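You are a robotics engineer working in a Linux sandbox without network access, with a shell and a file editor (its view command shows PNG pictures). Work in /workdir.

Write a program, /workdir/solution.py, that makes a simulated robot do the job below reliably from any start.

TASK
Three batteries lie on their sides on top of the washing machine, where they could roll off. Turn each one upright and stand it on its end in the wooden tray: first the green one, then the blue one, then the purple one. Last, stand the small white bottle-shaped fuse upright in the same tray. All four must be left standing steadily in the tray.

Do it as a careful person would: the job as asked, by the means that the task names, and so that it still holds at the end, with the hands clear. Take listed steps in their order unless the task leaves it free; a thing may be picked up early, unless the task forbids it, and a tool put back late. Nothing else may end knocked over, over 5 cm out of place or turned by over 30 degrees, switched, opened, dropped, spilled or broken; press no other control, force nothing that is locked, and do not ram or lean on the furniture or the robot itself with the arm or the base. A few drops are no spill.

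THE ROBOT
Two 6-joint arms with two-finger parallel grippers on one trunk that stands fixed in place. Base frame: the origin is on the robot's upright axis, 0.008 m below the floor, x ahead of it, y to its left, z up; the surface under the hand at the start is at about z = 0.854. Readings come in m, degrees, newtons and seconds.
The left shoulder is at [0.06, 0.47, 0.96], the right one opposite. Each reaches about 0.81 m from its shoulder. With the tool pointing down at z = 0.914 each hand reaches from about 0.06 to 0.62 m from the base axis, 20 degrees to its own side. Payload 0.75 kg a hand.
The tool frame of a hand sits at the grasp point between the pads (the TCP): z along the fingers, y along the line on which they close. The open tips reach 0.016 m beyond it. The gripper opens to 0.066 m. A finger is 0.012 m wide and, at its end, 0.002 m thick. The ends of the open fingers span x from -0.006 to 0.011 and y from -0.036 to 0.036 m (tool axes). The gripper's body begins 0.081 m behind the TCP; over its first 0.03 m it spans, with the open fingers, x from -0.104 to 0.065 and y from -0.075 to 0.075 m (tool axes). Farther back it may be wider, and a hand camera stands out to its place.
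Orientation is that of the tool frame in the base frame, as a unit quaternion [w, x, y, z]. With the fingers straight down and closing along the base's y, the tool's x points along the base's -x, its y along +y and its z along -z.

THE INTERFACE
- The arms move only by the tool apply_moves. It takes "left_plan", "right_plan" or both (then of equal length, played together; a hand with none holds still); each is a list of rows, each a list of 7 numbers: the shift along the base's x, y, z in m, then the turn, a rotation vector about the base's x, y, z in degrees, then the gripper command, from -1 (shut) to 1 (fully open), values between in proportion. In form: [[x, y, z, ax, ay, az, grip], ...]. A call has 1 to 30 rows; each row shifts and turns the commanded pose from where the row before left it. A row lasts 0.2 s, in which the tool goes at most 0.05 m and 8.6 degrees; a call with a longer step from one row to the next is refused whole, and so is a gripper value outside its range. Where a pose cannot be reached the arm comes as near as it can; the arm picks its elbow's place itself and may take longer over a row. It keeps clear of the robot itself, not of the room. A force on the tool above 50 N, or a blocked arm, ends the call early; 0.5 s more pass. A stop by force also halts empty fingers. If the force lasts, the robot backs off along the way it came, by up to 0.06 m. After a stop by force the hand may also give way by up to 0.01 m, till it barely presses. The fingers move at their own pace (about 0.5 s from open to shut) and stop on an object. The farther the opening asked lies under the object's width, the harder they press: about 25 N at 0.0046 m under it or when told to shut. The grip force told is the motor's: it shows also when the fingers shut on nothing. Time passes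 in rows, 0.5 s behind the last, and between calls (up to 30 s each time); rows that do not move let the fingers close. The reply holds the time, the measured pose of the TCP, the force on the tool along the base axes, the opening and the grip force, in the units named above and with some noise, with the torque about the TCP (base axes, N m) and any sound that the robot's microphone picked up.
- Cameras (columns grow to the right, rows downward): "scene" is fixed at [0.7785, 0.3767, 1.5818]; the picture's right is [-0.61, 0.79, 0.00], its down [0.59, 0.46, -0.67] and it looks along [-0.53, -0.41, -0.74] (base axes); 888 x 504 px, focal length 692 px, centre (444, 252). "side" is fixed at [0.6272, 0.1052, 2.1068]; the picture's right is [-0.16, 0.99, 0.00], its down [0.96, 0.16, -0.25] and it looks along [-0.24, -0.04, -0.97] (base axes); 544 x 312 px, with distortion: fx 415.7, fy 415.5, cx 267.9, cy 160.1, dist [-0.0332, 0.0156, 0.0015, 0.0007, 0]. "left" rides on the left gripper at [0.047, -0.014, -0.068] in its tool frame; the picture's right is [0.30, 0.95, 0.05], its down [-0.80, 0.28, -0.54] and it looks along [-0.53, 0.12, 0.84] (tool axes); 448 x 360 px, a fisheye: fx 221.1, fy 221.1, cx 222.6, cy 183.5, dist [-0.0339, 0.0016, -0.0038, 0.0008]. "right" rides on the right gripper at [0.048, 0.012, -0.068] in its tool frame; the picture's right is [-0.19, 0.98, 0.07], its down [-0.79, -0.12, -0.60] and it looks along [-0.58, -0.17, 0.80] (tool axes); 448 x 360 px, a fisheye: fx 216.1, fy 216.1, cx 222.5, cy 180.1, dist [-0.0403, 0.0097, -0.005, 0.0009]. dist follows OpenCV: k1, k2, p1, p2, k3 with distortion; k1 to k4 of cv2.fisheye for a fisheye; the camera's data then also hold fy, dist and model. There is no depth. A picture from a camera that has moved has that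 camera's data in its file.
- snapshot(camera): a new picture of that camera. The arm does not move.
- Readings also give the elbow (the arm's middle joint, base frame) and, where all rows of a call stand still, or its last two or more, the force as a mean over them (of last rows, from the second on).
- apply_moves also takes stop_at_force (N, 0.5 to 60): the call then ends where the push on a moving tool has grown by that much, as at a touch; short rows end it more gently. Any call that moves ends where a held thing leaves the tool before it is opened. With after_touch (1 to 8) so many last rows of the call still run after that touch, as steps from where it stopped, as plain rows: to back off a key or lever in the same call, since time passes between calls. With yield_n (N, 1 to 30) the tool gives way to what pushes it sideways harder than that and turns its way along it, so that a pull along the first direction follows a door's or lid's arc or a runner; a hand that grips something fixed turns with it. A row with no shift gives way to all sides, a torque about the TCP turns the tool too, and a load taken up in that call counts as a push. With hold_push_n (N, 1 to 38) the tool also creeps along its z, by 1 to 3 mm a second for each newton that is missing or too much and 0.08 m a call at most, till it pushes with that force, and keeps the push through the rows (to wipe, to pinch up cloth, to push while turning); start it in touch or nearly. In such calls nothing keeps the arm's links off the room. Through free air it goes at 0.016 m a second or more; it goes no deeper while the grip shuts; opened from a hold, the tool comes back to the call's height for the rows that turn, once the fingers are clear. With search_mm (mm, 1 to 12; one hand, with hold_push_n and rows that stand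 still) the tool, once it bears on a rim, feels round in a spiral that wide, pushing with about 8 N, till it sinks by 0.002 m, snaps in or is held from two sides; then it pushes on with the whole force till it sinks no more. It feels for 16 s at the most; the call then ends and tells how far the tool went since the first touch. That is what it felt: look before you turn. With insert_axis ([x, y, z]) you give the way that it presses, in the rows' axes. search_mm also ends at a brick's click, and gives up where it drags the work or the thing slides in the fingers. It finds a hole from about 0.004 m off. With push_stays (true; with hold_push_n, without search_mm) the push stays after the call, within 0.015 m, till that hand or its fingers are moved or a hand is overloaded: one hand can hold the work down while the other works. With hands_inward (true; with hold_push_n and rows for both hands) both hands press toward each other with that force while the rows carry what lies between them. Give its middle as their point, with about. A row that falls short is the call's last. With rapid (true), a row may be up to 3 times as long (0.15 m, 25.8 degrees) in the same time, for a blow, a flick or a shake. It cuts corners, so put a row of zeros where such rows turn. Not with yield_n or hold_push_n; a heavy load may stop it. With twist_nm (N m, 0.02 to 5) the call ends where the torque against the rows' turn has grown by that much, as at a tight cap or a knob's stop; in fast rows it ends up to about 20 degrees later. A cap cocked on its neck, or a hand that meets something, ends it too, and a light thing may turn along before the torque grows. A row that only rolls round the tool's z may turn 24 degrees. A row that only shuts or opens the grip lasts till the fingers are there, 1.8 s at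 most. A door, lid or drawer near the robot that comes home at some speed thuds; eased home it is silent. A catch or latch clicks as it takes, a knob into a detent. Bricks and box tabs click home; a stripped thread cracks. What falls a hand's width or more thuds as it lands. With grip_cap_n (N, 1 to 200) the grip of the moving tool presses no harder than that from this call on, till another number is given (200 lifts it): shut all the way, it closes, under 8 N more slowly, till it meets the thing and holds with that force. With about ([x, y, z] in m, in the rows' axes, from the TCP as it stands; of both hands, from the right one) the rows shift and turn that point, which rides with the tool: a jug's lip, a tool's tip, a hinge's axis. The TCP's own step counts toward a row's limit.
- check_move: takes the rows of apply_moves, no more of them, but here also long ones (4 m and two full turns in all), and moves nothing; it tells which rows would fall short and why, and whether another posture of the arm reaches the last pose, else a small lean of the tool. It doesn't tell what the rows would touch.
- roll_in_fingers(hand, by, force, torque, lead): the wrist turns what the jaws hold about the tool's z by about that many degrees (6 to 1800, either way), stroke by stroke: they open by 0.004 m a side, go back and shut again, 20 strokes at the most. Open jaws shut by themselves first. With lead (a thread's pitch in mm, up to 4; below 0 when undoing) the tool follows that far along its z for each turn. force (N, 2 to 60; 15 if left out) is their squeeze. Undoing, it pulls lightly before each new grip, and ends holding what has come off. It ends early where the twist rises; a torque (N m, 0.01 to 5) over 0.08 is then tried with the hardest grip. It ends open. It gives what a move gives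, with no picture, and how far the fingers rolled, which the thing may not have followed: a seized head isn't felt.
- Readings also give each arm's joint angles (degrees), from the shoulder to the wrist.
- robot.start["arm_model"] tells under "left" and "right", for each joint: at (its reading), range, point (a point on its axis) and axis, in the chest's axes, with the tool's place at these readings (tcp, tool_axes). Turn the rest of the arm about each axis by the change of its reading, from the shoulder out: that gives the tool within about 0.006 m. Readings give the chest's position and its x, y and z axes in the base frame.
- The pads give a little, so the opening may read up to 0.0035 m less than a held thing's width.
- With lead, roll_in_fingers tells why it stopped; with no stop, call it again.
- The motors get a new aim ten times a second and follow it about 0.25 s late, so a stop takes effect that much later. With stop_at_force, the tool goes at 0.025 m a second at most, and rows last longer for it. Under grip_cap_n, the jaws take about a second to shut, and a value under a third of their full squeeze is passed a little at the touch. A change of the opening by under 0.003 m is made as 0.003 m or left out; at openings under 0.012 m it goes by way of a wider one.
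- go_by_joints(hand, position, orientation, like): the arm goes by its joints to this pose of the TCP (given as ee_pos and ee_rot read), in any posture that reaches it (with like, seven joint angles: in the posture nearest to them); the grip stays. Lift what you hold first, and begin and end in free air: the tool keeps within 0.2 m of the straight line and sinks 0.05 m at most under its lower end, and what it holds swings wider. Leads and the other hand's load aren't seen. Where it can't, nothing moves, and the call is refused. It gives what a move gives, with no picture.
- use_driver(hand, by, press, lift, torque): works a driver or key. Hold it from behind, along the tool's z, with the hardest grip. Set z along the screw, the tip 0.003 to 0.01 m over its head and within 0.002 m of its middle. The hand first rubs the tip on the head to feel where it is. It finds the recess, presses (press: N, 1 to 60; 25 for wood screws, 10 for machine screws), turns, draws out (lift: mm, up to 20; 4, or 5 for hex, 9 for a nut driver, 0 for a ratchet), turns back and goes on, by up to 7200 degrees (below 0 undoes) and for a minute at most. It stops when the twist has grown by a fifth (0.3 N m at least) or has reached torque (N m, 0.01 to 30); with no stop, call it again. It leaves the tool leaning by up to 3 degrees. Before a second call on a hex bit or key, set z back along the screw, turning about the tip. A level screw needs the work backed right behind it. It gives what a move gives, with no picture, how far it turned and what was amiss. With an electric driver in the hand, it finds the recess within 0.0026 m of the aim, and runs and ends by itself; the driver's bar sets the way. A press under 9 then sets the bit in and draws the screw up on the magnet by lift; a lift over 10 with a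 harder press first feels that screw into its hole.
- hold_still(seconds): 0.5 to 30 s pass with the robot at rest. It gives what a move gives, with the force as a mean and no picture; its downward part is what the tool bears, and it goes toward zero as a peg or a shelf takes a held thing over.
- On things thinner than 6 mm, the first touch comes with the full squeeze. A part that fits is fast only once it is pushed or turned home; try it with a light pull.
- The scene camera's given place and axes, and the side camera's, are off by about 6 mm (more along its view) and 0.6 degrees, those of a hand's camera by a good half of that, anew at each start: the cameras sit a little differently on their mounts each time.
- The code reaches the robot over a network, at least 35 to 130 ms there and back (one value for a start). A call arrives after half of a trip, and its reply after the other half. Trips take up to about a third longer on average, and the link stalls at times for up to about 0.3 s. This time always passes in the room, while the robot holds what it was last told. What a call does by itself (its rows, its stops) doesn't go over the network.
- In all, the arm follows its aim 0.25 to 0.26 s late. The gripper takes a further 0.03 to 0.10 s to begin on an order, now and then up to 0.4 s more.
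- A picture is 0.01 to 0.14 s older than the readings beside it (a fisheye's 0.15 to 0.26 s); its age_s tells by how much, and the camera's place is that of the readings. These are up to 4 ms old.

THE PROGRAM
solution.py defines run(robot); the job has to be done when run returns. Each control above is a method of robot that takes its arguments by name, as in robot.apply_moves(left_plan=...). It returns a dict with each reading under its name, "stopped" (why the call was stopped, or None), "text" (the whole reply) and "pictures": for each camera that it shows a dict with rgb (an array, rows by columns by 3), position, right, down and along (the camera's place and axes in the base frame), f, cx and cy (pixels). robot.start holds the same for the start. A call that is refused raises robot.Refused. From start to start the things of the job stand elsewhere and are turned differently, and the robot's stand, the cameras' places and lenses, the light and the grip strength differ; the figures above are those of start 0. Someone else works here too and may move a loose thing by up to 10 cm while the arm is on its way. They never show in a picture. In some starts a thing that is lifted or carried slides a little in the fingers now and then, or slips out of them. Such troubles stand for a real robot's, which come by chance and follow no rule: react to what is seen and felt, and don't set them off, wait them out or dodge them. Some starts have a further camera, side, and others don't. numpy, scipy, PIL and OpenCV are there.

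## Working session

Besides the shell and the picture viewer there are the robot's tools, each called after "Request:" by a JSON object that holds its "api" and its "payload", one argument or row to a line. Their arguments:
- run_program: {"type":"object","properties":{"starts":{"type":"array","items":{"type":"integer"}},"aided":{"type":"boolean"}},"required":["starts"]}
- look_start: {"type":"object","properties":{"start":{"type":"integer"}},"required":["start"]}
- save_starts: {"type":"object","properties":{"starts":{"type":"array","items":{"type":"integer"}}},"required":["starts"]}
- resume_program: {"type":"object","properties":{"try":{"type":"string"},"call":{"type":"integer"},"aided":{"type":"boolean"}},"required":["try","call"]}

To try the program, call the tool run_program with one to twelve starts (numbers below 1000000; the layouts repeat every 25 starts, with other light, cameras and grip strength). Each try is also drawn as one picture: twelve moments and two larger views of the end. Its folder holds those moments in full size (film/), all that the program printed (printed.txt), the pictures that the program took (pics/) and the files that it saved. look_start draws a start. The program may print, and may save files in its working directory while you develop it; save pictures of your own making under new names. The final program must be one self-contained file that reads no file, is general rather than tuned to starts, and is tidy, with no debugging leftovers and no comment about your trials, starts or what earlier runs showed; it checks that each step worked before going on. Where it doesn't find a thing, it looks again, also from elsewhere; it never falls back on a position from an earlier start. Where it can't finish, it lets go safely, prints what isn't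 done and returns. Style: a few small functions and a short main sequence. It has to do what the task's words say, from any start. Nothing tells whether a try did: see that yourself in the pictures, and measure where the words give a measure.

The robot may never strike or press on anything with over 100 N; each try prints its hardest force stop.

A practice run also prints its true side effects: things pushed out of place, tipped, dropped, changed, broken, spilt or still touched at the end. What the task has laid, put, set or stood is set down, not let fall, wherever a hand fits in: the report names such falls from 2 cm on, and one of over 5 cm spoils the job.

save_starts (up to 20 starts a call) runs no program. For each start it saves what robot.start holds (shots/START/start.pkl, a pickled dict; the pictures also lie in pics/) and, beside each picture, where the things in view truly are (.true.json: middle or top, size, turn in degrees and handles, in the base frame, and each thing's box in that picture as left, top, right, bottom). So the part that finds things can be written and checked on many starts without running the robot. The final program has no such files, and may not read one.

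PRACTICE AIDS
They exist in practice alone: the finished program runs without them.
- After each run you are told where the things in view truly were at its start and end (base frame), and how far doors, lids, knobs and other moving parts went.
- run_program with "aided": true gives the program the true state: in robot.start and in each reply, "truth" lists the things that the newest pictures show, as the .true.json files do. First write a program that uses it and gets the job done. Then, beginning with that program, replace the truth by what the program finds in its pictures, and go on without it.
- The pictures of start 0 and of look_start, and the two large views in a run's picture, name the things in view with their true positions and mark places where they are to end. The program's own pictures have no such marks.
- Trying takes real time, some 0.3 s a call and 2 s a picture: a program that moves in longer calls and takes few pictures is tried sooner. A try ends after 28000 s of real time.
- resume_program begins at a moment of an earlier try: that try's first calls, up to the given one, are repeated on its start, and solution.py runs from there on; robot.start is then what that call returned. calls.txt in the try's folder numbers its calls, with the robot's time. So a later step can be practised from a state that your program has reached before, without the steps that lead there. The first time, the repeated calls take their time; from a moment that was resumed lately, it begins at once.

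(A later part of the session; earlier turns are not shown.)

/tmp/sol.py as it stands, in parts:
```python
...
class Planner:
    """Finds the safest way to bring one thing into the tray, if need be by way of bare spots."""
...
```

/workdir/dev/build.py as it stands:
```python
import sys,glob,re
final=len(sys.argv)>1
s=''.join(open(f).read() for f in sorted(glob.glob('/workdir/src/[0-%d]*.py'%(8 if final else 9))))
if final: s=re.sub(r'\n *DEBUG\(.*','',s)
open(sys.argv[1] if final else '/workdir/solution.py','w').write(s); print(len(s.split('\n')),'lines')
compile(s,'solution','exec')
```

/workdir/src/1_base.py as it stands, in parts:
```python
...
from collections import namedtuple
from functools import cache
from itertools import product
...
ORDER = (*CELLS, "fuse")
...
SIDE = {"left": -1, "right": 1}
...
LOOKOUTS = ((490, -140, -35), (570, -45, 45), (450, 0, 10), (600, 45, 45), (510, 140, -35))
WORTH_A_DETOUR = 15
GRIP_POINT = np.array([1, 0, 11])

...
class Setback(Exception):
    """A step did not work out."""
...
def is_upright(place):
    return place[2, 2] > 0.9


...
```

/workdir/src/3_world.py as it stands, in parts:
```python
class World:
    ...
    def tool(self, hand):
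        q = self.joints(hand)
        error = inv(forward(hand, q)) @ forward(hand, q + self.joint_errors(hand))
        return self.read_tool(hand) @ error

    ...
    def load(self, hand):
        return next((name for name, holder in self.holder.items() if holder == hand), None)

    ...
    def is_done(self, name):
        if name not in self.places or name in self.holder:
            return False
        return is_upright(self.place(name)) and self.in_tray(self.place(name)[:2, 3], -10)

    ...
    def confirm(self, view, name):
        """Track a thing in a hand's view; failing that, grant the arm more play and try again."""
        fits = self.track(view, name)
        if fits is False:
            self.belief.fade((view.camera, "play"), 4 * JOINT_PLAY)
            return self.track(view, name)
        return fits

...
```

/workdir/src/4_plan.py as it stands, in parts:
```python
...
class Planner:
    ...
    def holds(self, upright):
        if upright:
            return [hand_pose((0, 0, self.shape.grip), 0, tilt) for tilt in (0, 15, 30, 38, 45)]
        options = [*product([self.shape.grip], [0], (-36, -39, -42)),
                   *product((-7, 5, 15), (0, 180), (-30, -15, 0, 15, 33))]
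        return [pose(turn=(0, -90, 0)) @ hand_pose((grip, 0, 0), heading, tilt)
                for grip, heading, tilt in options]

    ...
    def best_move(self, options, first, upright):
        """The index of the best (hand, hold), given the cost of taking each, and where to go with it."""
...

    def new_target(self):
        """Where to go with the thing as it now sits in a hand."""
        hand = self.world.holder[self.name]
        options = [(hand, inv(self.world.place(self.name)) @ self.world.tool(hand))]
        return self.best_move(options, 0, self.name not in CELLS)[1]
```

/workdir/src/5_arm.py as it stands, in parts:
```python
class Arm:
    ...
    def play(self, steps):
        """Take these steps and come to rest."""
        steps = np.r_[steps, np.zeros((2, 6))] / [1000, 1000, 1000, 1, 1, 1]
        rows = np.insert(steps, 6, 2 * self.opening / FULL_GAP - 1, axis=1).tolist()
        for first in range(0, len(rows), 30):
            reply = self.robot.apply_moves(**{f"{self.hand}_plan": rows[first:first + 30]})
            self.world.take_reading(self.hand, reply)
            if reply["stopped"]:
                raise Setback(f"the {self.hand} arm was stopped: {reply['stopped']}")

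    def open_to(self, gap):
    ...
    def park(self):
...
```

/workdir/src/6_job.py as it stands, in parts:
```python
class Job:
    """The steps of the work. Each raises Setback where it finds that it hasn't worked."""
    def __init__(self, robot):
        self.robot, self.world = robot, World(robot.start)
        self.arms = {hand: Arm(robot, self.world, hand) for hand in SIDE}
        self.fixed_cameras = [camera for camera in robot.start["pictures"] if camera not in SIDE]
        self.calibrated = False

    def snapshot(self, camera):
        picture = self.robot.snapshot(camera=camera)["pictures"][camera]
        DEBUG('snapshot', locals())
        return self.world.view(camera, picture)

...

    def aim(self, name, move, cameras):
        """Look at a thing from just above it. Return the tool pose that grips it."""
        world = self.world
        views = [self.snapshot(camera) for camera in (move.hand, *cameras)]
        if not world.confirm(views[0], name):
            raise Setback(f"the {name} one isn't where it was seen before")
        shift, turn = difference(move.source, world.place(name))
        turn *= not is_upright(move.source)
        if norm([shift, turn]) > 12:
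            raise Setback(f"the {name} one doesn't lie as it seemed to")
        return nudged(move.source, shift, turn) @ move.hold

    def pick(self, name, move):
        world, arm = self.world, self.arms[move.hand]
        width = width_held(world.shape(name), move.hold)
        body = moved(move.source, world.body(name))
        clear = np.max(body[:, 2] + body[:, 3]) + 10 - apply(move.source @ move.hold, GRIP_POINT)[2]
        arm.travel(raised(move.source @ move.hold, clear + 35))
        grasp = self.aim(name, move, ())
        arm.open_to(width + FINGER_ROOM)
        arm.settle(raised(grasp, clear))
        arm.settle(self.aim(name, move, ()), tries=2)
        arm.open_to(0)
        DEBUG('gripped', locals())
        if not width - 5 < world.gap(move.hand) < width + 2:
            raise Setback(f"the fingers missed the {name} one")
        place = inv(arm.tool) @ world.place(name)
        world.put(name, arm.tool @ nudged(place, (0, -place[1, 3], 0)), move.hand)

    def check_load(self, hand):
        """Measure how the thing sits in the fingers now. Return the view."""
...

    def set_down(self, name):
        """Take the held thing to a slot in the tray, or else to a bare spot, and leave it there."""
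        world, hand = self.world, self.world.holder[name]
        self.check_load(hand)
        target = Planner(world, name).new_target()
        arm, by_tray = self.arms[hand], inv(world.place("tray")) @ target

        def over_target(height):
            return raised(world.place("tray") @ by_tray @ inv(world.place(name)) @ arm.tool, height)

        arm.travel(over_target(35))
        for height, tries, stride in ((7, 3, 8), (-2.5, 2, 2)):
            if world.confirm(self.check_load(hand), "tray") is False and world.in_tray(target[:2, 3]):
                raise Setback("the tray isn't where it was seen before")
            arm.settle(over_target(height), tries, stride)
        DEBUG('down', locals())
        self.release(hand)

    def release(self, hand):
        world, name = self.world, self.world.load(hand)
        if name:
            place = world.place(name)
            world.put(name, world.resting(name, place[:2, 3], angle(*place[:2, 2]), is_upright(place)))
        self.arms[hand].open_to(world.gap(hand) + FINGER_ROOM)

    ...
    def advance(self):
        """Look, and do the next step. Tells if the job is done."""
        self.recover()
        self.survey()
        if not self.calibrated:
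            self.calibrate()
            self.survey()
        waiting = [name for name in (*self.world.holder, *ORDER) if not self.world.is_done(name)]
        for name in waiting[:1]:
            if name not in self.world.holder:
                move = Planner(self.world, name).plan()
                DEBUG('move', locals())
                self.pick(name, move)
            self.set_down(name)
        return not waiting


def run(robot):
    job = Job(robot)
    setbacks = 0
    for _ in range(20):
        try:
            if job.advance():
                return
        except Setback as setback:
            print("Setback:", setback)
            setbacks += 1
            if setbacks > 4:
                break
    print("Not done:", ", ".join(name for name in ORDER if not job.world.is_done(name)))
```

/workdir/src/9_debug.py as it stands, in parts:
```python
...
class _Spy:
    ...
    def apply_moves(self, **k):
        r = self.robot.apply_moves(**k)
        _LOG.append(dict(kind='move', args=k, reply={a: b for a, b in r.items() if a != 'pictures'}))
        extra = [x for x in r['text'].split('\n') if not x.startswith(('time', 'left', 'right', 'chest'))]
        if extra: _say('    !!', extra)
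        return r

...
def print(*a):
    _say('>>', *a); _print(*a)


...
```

```bash
cd /workdir; python3 - <<'E'
import re
p='src/4_plan.py'; s=open(p).read()
old=s[s.index('    def new_target(self):'):]
new='''    def new_target(self, upright):
        """Where to go with the thing as it now sits in a hand; a bare spot gets it upright or not."""
        hand = self.world.holder[self.name]
        hold = inv(self.world.place(self.name)) @ self.world.tool(hand)
        later = list(product(SIDE, self.holds(upright)))
        return self.best_move([(hand, hold), *later], [0] + [np.inf] * len(later), upright)[1]


'''
open(p,'w').write(s.replace(old,new))
p='src/6_job.py'; s=open(p).read()
s=s.replace("self.calibrated = False\n","self.calibrated = self.picked_upright = False\n")
s=s.replace("new_target()","new_target(self.picked_upright)")
s=s.replace("""        place = inv(arm.tool) @ world.place(name)
""","""        self.picked_upright = is_upright(move.source)
        place = inv(arm.tool) @ world.place(name)
""")
open(p,'w').write(s)
E
python3 dev/build.py
```

```text
1043 lines
```

Request:
{"api": "run_program", "payload": {
  "starts": [1,3,4,6],
  "aided": true
}}

```text
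start 1: the program ran to its end; ended at 280 s after 171 calls; force stops 0; side effects: none; picture: runs/009_start1/film.png
truly, at the start (base frame, m): rechargeable cell middle [0.45, 0.246, 0.862], turned 90.0 degrees; peg tray top [0.547, 0.039, 0.859], turned -109.0 degrees; rechargeable cell middle [0.381, 0.039, 0.862], turned 158.0 degrees; rechargeable cell middle [0.438, 0.168, 0.862], turned -156.0 degrees; bottle fuse middle [0.495, -0.097, 0.876], turned 126.0 degrees; washing machine power button middle [0.289, -0.159, 0.809], slid to -0.0 (shut 0.0, open 0.003); washing machine program dial middle [0.299, 0.073, 0.806], turned to -24.0 degrees (shut -120.0, open 120.0); washing machine start button middle [0.286, -0.199, 0.809], slid to -0.0 (shut 0.0, open 0.003); peg tray middle [0.547, 0.039, 0.867], turned -109.0 degrees; soap drawer middle [0.414, 0.247, 0.787], slid to 0.0 (shut 0.0, open 0.19); beaker middle [0.673, 0.27, 0.902], turned 40.0 degrees
truly, at the end (base frame, m): rechargeable cell middle [0.611, 0.048, 0.884], turned 33.0 degrees; peg tray top [0.547, 0.039, 0.859], turned -109.0 degrees; rechargeable cell middle [0.556, 0.07, 0.884], turned 0.0 degrees; rechargeable cell middle [0.5, 0.087, 0.884], turned 90.0 degrees; bottle fuse middle [0.538, 0.013, 0.88], turned 119.0 degrees; washing machine start button middle [0.286, -0.199, 0.809], slid to -0.0 (shut 0.0, open 0.003); washing machine power button middle [0.289, -0.159, 0.809], slid to -0.0 (shut 0.0, open 0.003); soap drawer middle [0.414, 0.247, 0.787], slid to 0.0 (shut 0.0, open 0.19); dryer water tank middle [0.408, -0.458, 0.798], turned -94.0 degrees; washing machine program dial middle [0.299, 0.073, 0.806], turned to -24.0 degrees (shut -120.0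, open 120.0); peg tray middle [0.547, 0.039, 0.867], turned -109.0 degrees; beaker middle [0.673, 0.27, 0.902], turned 40.0 degrees; tumble dryer program dial middle [0.233, -0.655, 0.803], turned to -100.0 degrees (shut -100.0, open 100.0)
truly, parts that move: washing machine power button slides from 0 (shut) to 3 (open) mm: -0 at the start, -0 to -0 on the way, -0 at the end; washing machine program dial turns from -120 (shut) to 120 (open) degrees: -24 at the start, -24 to -24 on the way, -24 at the end; washing machine start button slides from 0 (shut) to 3 (open) mm: -0 at the start, -0 to -0 on the way, -0 at the end; soap drawer slides from 0 (shut) to 190 (open) mm: 0 at the start, 0 to 0 on the way, 0 at the end; tumble dryer program dial turns from -100 (shut) to 100 (open) degrees: -100 at the start, -100 to -100 on the way, -100 at the end; washing machine door turns from 0 (shut) to 125 (open) degrees: 0 at the start, 0 to 0 on the way, 0 at the end
Setback: the green one isn't where it was seen before

start 3: the program ran to its end; ended at 399 s after 222 calls; force stops 0; side effects: none; picture: runs/009_start3/film.png
truly, at the start (base frame, m): rechargeable cell middle [0.498, -0.192, 0.853], turned 96.0 degrees; peg tray top [0.66, -0.081, 0.849], turned -109.0 degrees; rechargeable cell middle [0.466, 0.017, 0.853], turned 88.0 degrees; rechargeable cell middle [0.511, 0.191, 0.853], turned 163.0 degrees; bottle fuse middle [0.625, -0.183, 0.866], turned -128.0 degrees; tumble dryer program dial middle [0.287, -0.754, 0.793], turned to -100.0 degrees (shut -100.0, open 100.0); washing machine program dial middle [0.391, -0.031, 0.796], turned to -24.0 degrees (shut -120.0, open 120.0); soap drawer middle [0.515, 0.137, 0.778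], slid to 0.0 (shut 0.0, open 0.19); dryer water tank middle [0.473, -0.566, 0.788], turned -97.0 degrees; tumble dryer start button middle [0.266, -0.983, 0.799], slid to -0.0 (shut 0.0, open 0.003); artificial blossom tree middle [0.562, -0.666, 1.472], turned -96.0 degrees; peg tray middle [0.66, -0.081, 0.858], turned -109.0 degrees; washing machine power button middle [0.369, -0.262, 0.799], slid to -0.0 (shut 0.0, open 0.003)
truly, at the end (base frame, m): rechargeable cell middle [0.668, -0.053, 0.874], turned 120.0 degrees; peg tray top [0.66, -0.081, 0.849], turned -109.0 degrees; rechargeable cell middle [0.648, -0.109, 0.874], turned 130.0 degrees; rechargeable cell middle [0.592, -0.092, 0.874], turned 159.0 degrees; bottle fuse middle [0.613, -0.035, 0.87], turned 172.0 degrees; washing machine start button middle [0.364, -0.302, 0.799], slid to -0.0 (shut 0.0, open 0.003); washing machine power button middle [0.369, -0.262, 0.799], slid to -0.0 (shut 0.0, open 0.003); washing machine program dial middle [0.391, -0.031, 0.796], turned to -24.0 degrees (shut -120.0, open 120.0); dryer water tank middle [0.473, -0.566, 0.788], turned -97.0 degrees; soap drawer middle [0.515, 0.137, 0.778], slid to 0.0 (shut 0.0, open 0.19)
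truly, parts that move: tumble dryer program dial turns from -100 (shut) to 100 (open) degrees: -100 at the start, -100 to -100 on the way, -100 at the end; washing machine program dial turns from -120 (shut) to 120 (open) degrees: -24 at the start, -24 to -24 on the way, -24 at the end; soap drawer slides from 0 (shut) to 190 (open) mm: 0 at the start, 0 to 0 on the way, 0 at the end; tumble dryer start button slides from 0 (shut) to 3 (open) mm: -0 at the start, -0 to -0 on the way, -0 at the end; washing machine power button slides from 0 (shut) to 3 (open) mm: -0 at the start, -0 to -0 on the way, -0 at the end; washing machine start button slides from 0 (shut) to 3 (open) mm: -0 at the start, -0 to -0 on the way, -0 at the end; washing machine door turns from 0 (shut) to 125 (open) degrees: 0 at the start, 0 to 0 on the way, 0 at the end; washing machine drum shell turns from 0 (shut) to 120 (open) degrees: 0 at the start, 0 to 0 on the way, 0 at the end

start 4: the program ran to its end; ended at 306 s after 174 calls; force stops 0; side effects: none; picture: runs/009_start4/film.png
truly, at the start (base frame, m): rechargeable cell middle [0.367, -0.054, 0.857], turned 15.0 degrees; peg tray top [0.538, 0.009, 0.853], turned -84.0 degrees; rechargeable cell middle [0.339, 0.246, 0.857], turned -69.0 degrees; rechargeable cell middle [0.426, 0.15, 0.857], turned 48.0 degrees; bottle fuse middle [0.45, -0.1, 0.87], turned 107.0 degrees; washing machine program dial middle [0.278, 0.031, 0.8], turned to -24.0 degrees (shut -120.0, open 120.0); soap drawer middle [0.377, 0.215, 0.782], slid to 0.0 (shut 0.0, open 0.19); washing machine power button middle [0.289, -0.2, 0.803], slid to -0.0 (shut 0.0, open 0.003); peg tray middle [0.538, 0.009, 0.862], turned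 -84.0 degrees; washing machine start button middle [0.29, -0.24, 0.803], slid to -0.0 (shut 0.0, open 0.003); beaker middle [0.712, 0.147, 0.897], turned -179.0 degrees
truly, at the end (base frame, m): rechargeable cell middle [0.601, -0.015, 0.878], turned -116.0 degrees; peg tray top [0.538, 0.009, 0.853], turned -84.0 degrees; rechargeable cell middle [0.595, 0.046, 0.878], turned 30.0 degrees; rechargeable cell middle [0.536, 0.04, 0.878], turned 10.0 degrees; bottle fuse middle [0.483, -0.028, 0.874], turned 17.0 degrees; washing machine start button middle [0.29, -0.24, 0.803], slid to -0.0 (shut 0.0, open 0.003); washing machine power button middle [0.289, -0.2, 0.803], slid to -0.0 (shut 0.0, open 0.003); soap drawer middle [0.377, 0.215, 0.782], slid to 0.0 (shut 0.0, open 0.19); dryer water tank middle [0.436, -0.487, 0.792], turned -89.0 degrees; washing machine program dial middle [0.278, 0.031, 0.8], turned to -24.0 degrees (shut -120.0, open 120.0); peg tray middle [0.538, 0.009, 0.862], turned -84.0 degrees
truly, parts that move: washing machine program dial turns from -120 (shut) to 120 (open) degrees: -24 at the start, -24 to -24 on the way, -24 at the end; soap drawer slides from 0 (shut) to 190 (open) mm: 0 at the start, 0 to 0 on the way, 0 at the end; washing machine power button slides from 0 (shut) to 3 (open) mm: -0 at the start, -0 to -0 on the way, -0 at the end; washing machine start button slides from 0 (shut) to 3 (open) mm: -0 at the start, -0 to -0 on the way, -0 at the end; washing machine door turns from 0 (shut) to 125 (open) degrees: 0 at the start, 0 to 0 on the way, 0 at the end
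Setback: the green one isn't where it was seen before

start 6: the program ran to its end; ended at 288 s after 164 calls; force stops 0; side effects: none; picture: runs/009_start6/film.png
truly, at the start (base frame, m): rechargeable cell middle [0.401, 0.068, 0.859], turned 46.0 degrees; peg tray top [0.538, 0.083, 0.855], turned -97.0 degrees; rechargeable cell middle [0.371, 0.013, 0.859], turned -13.0 degrees; rechargeable cell middle [0.391, 0.206, 0.859], turned 94.0 degrees; bottle fuse middle [0.447, -0.037, 0.873], turned 29.0 degrees; washing machine power button middle [0.299, -0.156, 0.806], slid to -0.0 (shut 0.0, open 0.003); washing machine program dial middle [0.281, 0.075, 0.803], turned to -24.0 degrees (shut -120.0, open 120.0); washing machine start button middle [0.301, -0.196, 0.806], slid to -0.0 (shut 0.0, open 0.003); soap drawer middle [0.374, 0.262, 0.784], slid to 0.0 (shut 0.0, open 0.19); beaker middle [0.613, 0.305, 0.899], turned 61.0 degrees; peg tray middle [0.538, 0.083, 0.864], turned -97.0 degrees
truly, at the end (base frame, m): rechargeable cell middle [0.6, 0.104, 0.88], turned 100.0 degrees; peg tray top [0.538, 0.083, 0.855], turned -97.0 degrees; rechargeable cell middle [0.532, 0.051, 0.88], turned 160.0 degrees; rechargeable cell middle [0.544, 0.11, 0.88], turned 8.0 degrees; bottle fuse middle [0.474, 0.061, 0.877], turned -43.0 degrees; washing machine start button middle [0.301, -0.196, 0.806], slid to -0.0 (shut 0.0, open 0.003); soap drawer middle [0.374, 0.262, 0.784], slid to 0.0 (shut 0.0, open 0.19); washing machine power button middle [0.299, -0.156, 0.806], slid to -0.0 (shut 0.0, open 0.003); dryer water tank middle [0.454, -0.438, 0.795], turned -87.0 degrees; washing machine program dial middle [0.281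, 0.075, 0.803], turned to -24.0 degrees (shut -120.0, open 120.0); beaker middle [0.613, 0.305, 0.899], turned 61.0 degrees; peg tray middle [0.538, 0.083, 0.864], turned -97.0 degrees; tumble dryer program dial middle [0.304, -0.655, 0.8], turned to -100.0 degrees (shut -100.0, open 100.0)
truly, parts that move: washing machine power button slides from 0 (shut) to 3 (open) mm: -0 at the start, -0 to -0 on the way, -0 at the end; washing machine program dial turns from -120 (shut) to 120 (open) degrees: -24 at the start, -24 to -24 on the way, -24 at the end; washing machine start button slides from 0 (shut) to 3 (open) mm: -0 at the start, -0 to -0 on the way, -0 at the end; soap drawer slides from 0 (shut) to 190 (open) mm: 0 at the start, 0 to 0 on the way, 0 at the end; tumble dryer program dial turns from -100 (shut) to 100 (open) degrees: -100 at the start, -100 to -100 on the way, -100 at the end; washing machine door turns from 0 (shut) to 125 (open) degrees: 0 at the start, 0 to 0 on the way, 0 at the end
```

View /workdir/runs/009_start3/film.png

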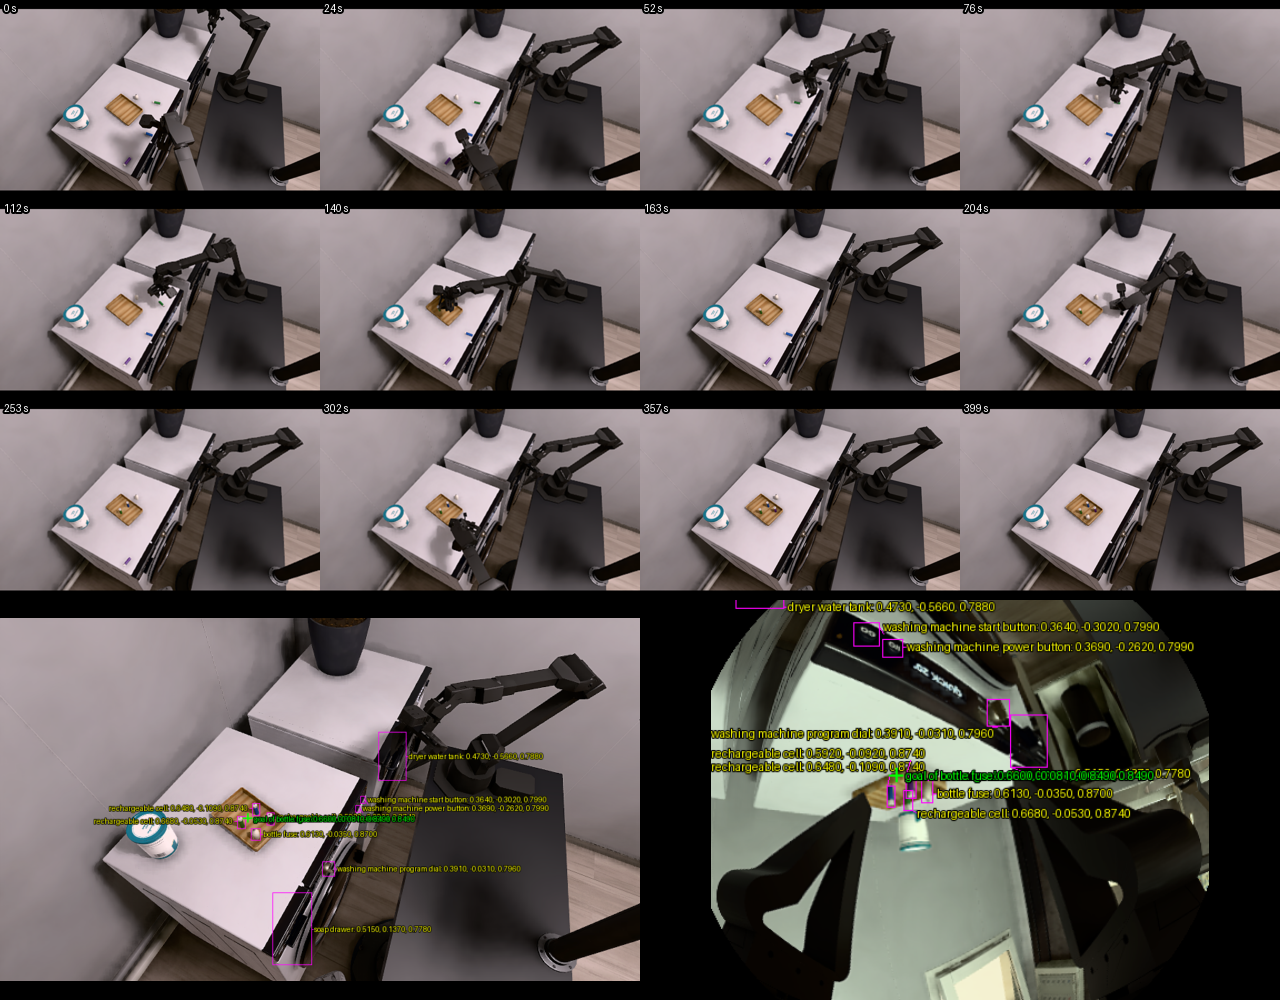

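```bash
cd /workdir; grep -E "MOVE|>>|!!|in hand" runs/009_start3/trace.txt | cut -c1-150
```

```text
MOVE green right cost 14 tilt -0 -> [466.0 -198.0]
    in hand [-6.8 0.1 10.4] pivot -89.0 skew 0.2 gap 13.6 at [490.9 -195.1 852.8] tilt 91.1
    in hand [-6.8 0.1 10.3] pivot -89.7 skew 0.2 gap 13.6 at [464.4 -201.1 883.8] tilt 86.4 tra 31/35
    in hand [-6.8 0.1 10.3] pivot -89.6 skew 0.2 gap 13.6 at [463.9 -198.1 860.2] tilt 90.0 tra 21/23
MOVE green right cost 10 tilt -42 -> [649.0 -112.0]T
    in hand [10.9 -0.2 21.2] pivot -132.3 skew 0.1 gap 13.6 at [465.8 -198.6 853.6] tilt 89.8
    in hand [10.7 -0.1 21.3] pivot -131.1 skew 0.3 gap 13.6 at [669.5 -55.2 901.1] tilt 3.5 tra 98/108
    in hand [10.7 -0.1 21.7] pivot -131.4 skew 0.2 gap 13.6 at [668.8 -55.4 877.0] tilt 0.5 tra 86/93
MOVE blue right cost 14 tilt 33 -> [466.0 -198.0]
    in hand [-4.1 -0.0 16.6] pivot -56.9 skew -0.4 gap 13.6 at [460.2 16.3 853.8] tilt 90.0
    in hand [-4.3 -0.0 16.2] pivot -56.2 skew -0.5 gap 13.6 at [466.6 -196.0 884.9] tilt 89.4 tra 69/70
    in hand [-4.3 -0.0 16.1] pivot -56.7 skew -0.5 gap 13.6 at [466.7 -199.0 861.2] tilt 89.6 tra 64/66
MOVE blue right cost 10 tilt -42 -> [648.0 -112.0]T
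    in hand [11.7 0.4 20.6] pivot -132.2 skew -0.3 gap 13.6 at [467.3 -197.9 852.8] tilt 89.9
    in hand [11.7 0.4 21.0] pivot -132.7 skew -0.3 gap 13.6 at [648.8 -114.2 901.0] tilt 2.1 tra 117/128
    in hand [11.6 0.3 21.4] pivot -133.7 skew -0.4 gap 13.6 at [647.5 -112.7 875.7] tilt 0.9 tra 101/120
MOVE purple left cost 16 tilt -30 -> [466.0 -18.0]
    in hand [5.7 0.1 13.2] pivot 59.3 skew 0.2 gap 13.6 at [509.8 182.2 853.6] tilt 90.6
    in hand [5.3 0.0 13.9] pivot 57.7 skew 0.2 gap 13.6 at [467.2 -20.7 881.5] tilt 93.9 tra 40/44
    in hand [5.5 0.1 14.1] pivot 57.7 skew 0.4 gap 13.6 at [465.4 -18.3 863.0] tilt 89.9 tra 39/39
MOVE purple right cost 11 tilt -42 -> [592.0 -93.0]T
    in hand [11.7 -0.0 21.3] pivot -132.8 skew 0.4 gap 13.6 at [466.2 -18.6 853.0] tilt 89.1
    in hand [11.6 0.0 22.0] pivot -132.8 skew 0.5 gap 13.6 at [591.0 -92.9 899.1] tilt 3.3 tra 133/145
    in hand [11.3 -0.0 22.5] pivot -133.6 skew 0.5 gap 13.6 at [591.3 -92.9 876.0] tilt 0.8 tra 96/119
MOVE fuse right cost 17 tilt 45 -> [612.0 -36.0]T
    in hand [6.5 -0.1 17.6] pivot -136.2 skew -0.0 gap 20.6 at [623.2 -185.3 860.8] tilt 1.4
    in hand [7.0 -0.1 17.7] pivot -135.9 skew 0.1 gap 20.6 at [611.5 -38.2 898.7] tilt 2.6 tra 94/137
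    in hand [7.1 -0.1 17.5] pivot -135.8 skew 0.1 gap 20.6 at [611.9 -37.1 871.2] tilt 0.2 tra 59/86
```

```bash
cd /workdir; python3 - <<'E'
p='src/6_job.py'; s=open(p).read()
s=s.replace("self.calibrated = self.picked_upright = False\n","self.calibrated, self.source = False, None\n")
s=s.replace("""        self.picked_upright = is_upright(move.source)
        place = inv(arm.tool) @ world.place(name)
""","""        self.source = world.place(name)
        place = inv(arm.tool) @ self.source
""")
s=s.replace("def aim(self, name, move, cameras):","def aim(self, name, move):").replace("self.aim(name, move, ())","self.aim(name, move)")
s=s.replace("""        views = [self.snapshot(camera) for camera in (move.hand, *cameras)]
        if not world.confirm(views[0], name):""","""        if not world.confirm(self.snapshot(move.hand), name):""")
s=s.replace('''    def set_down(self, name):
        """Take the held thing to a slot in the tray, or else to a bare spot, and leave it there."""
        world, hand = self.world, self.world.holder[name]
        self.check_load(hand)
        target = Planner(world, name).new_target(self.picked_upright)
''','''    def set_down(self, name, target):
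        """Take the held thing to a resting pose, in the tray or beside it, and leave it there."""
        world, hand = self.world, self.world.holder[name]
''')
s=s.replace('''            self.set_down(name)
        return not waiting
''','''            self.check_load(self.world.holder[name])
            self.set_down(name, Planner(self.world, name).new_target(is_upright(self.source)))
        return not waiting

    def give_up(self):
        """Put back what is held, and take the hands away."""
        for hand, arm in self.arms.items():
            with suppress(Setback):
                if self.world.load(hand):
                    self.set_down(self.world.load(hand), self.source)
            with suppress(Setback):
                self.release(hand)
                arm.park()
''')
s=s[:s.index('def run(robot):')]+'''def run(robot):
    job = Job(robot)
    for _ in range(MOST_STEPS):
        try:
            if job.advance():
                return
        except Setback as setback:
            print("Setback:", setback)
    job.give_up()
    print("Not done:", ", ".join(name for name in ORDER if not job.world.is_done(name)))
'''
open(p,'w').write(s)
p='src/1_base.py'; s=open(p).read()
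s=s.replace("from functools import cache","from contextlib import suppress\nfrom functools import cache").replace("WORTH_A_DETOUR = 15\n","WORTH_A_DETOUR, MOST_STEPS = 15, 22\n")
open(p,'w').write(s)
p='src/5_arm.py'; s=open(p).read()
s=s.replace('''            reply = self.robot.apply_moves(**{f"{self.hand}_plan": rows[first:first + 30]})
''','''            try:
                reply = self.robot.apply_moves(**{f"{self.hand}_plan": rows[first:first + 30]})
            except self.robot.Refused as refusal:
                raise Setback(f"a move was refused: {refusal}") from refusal
''')
open(p,'w').write(s)
E
python3 dev/build.py
```

```text
1052 lines
```

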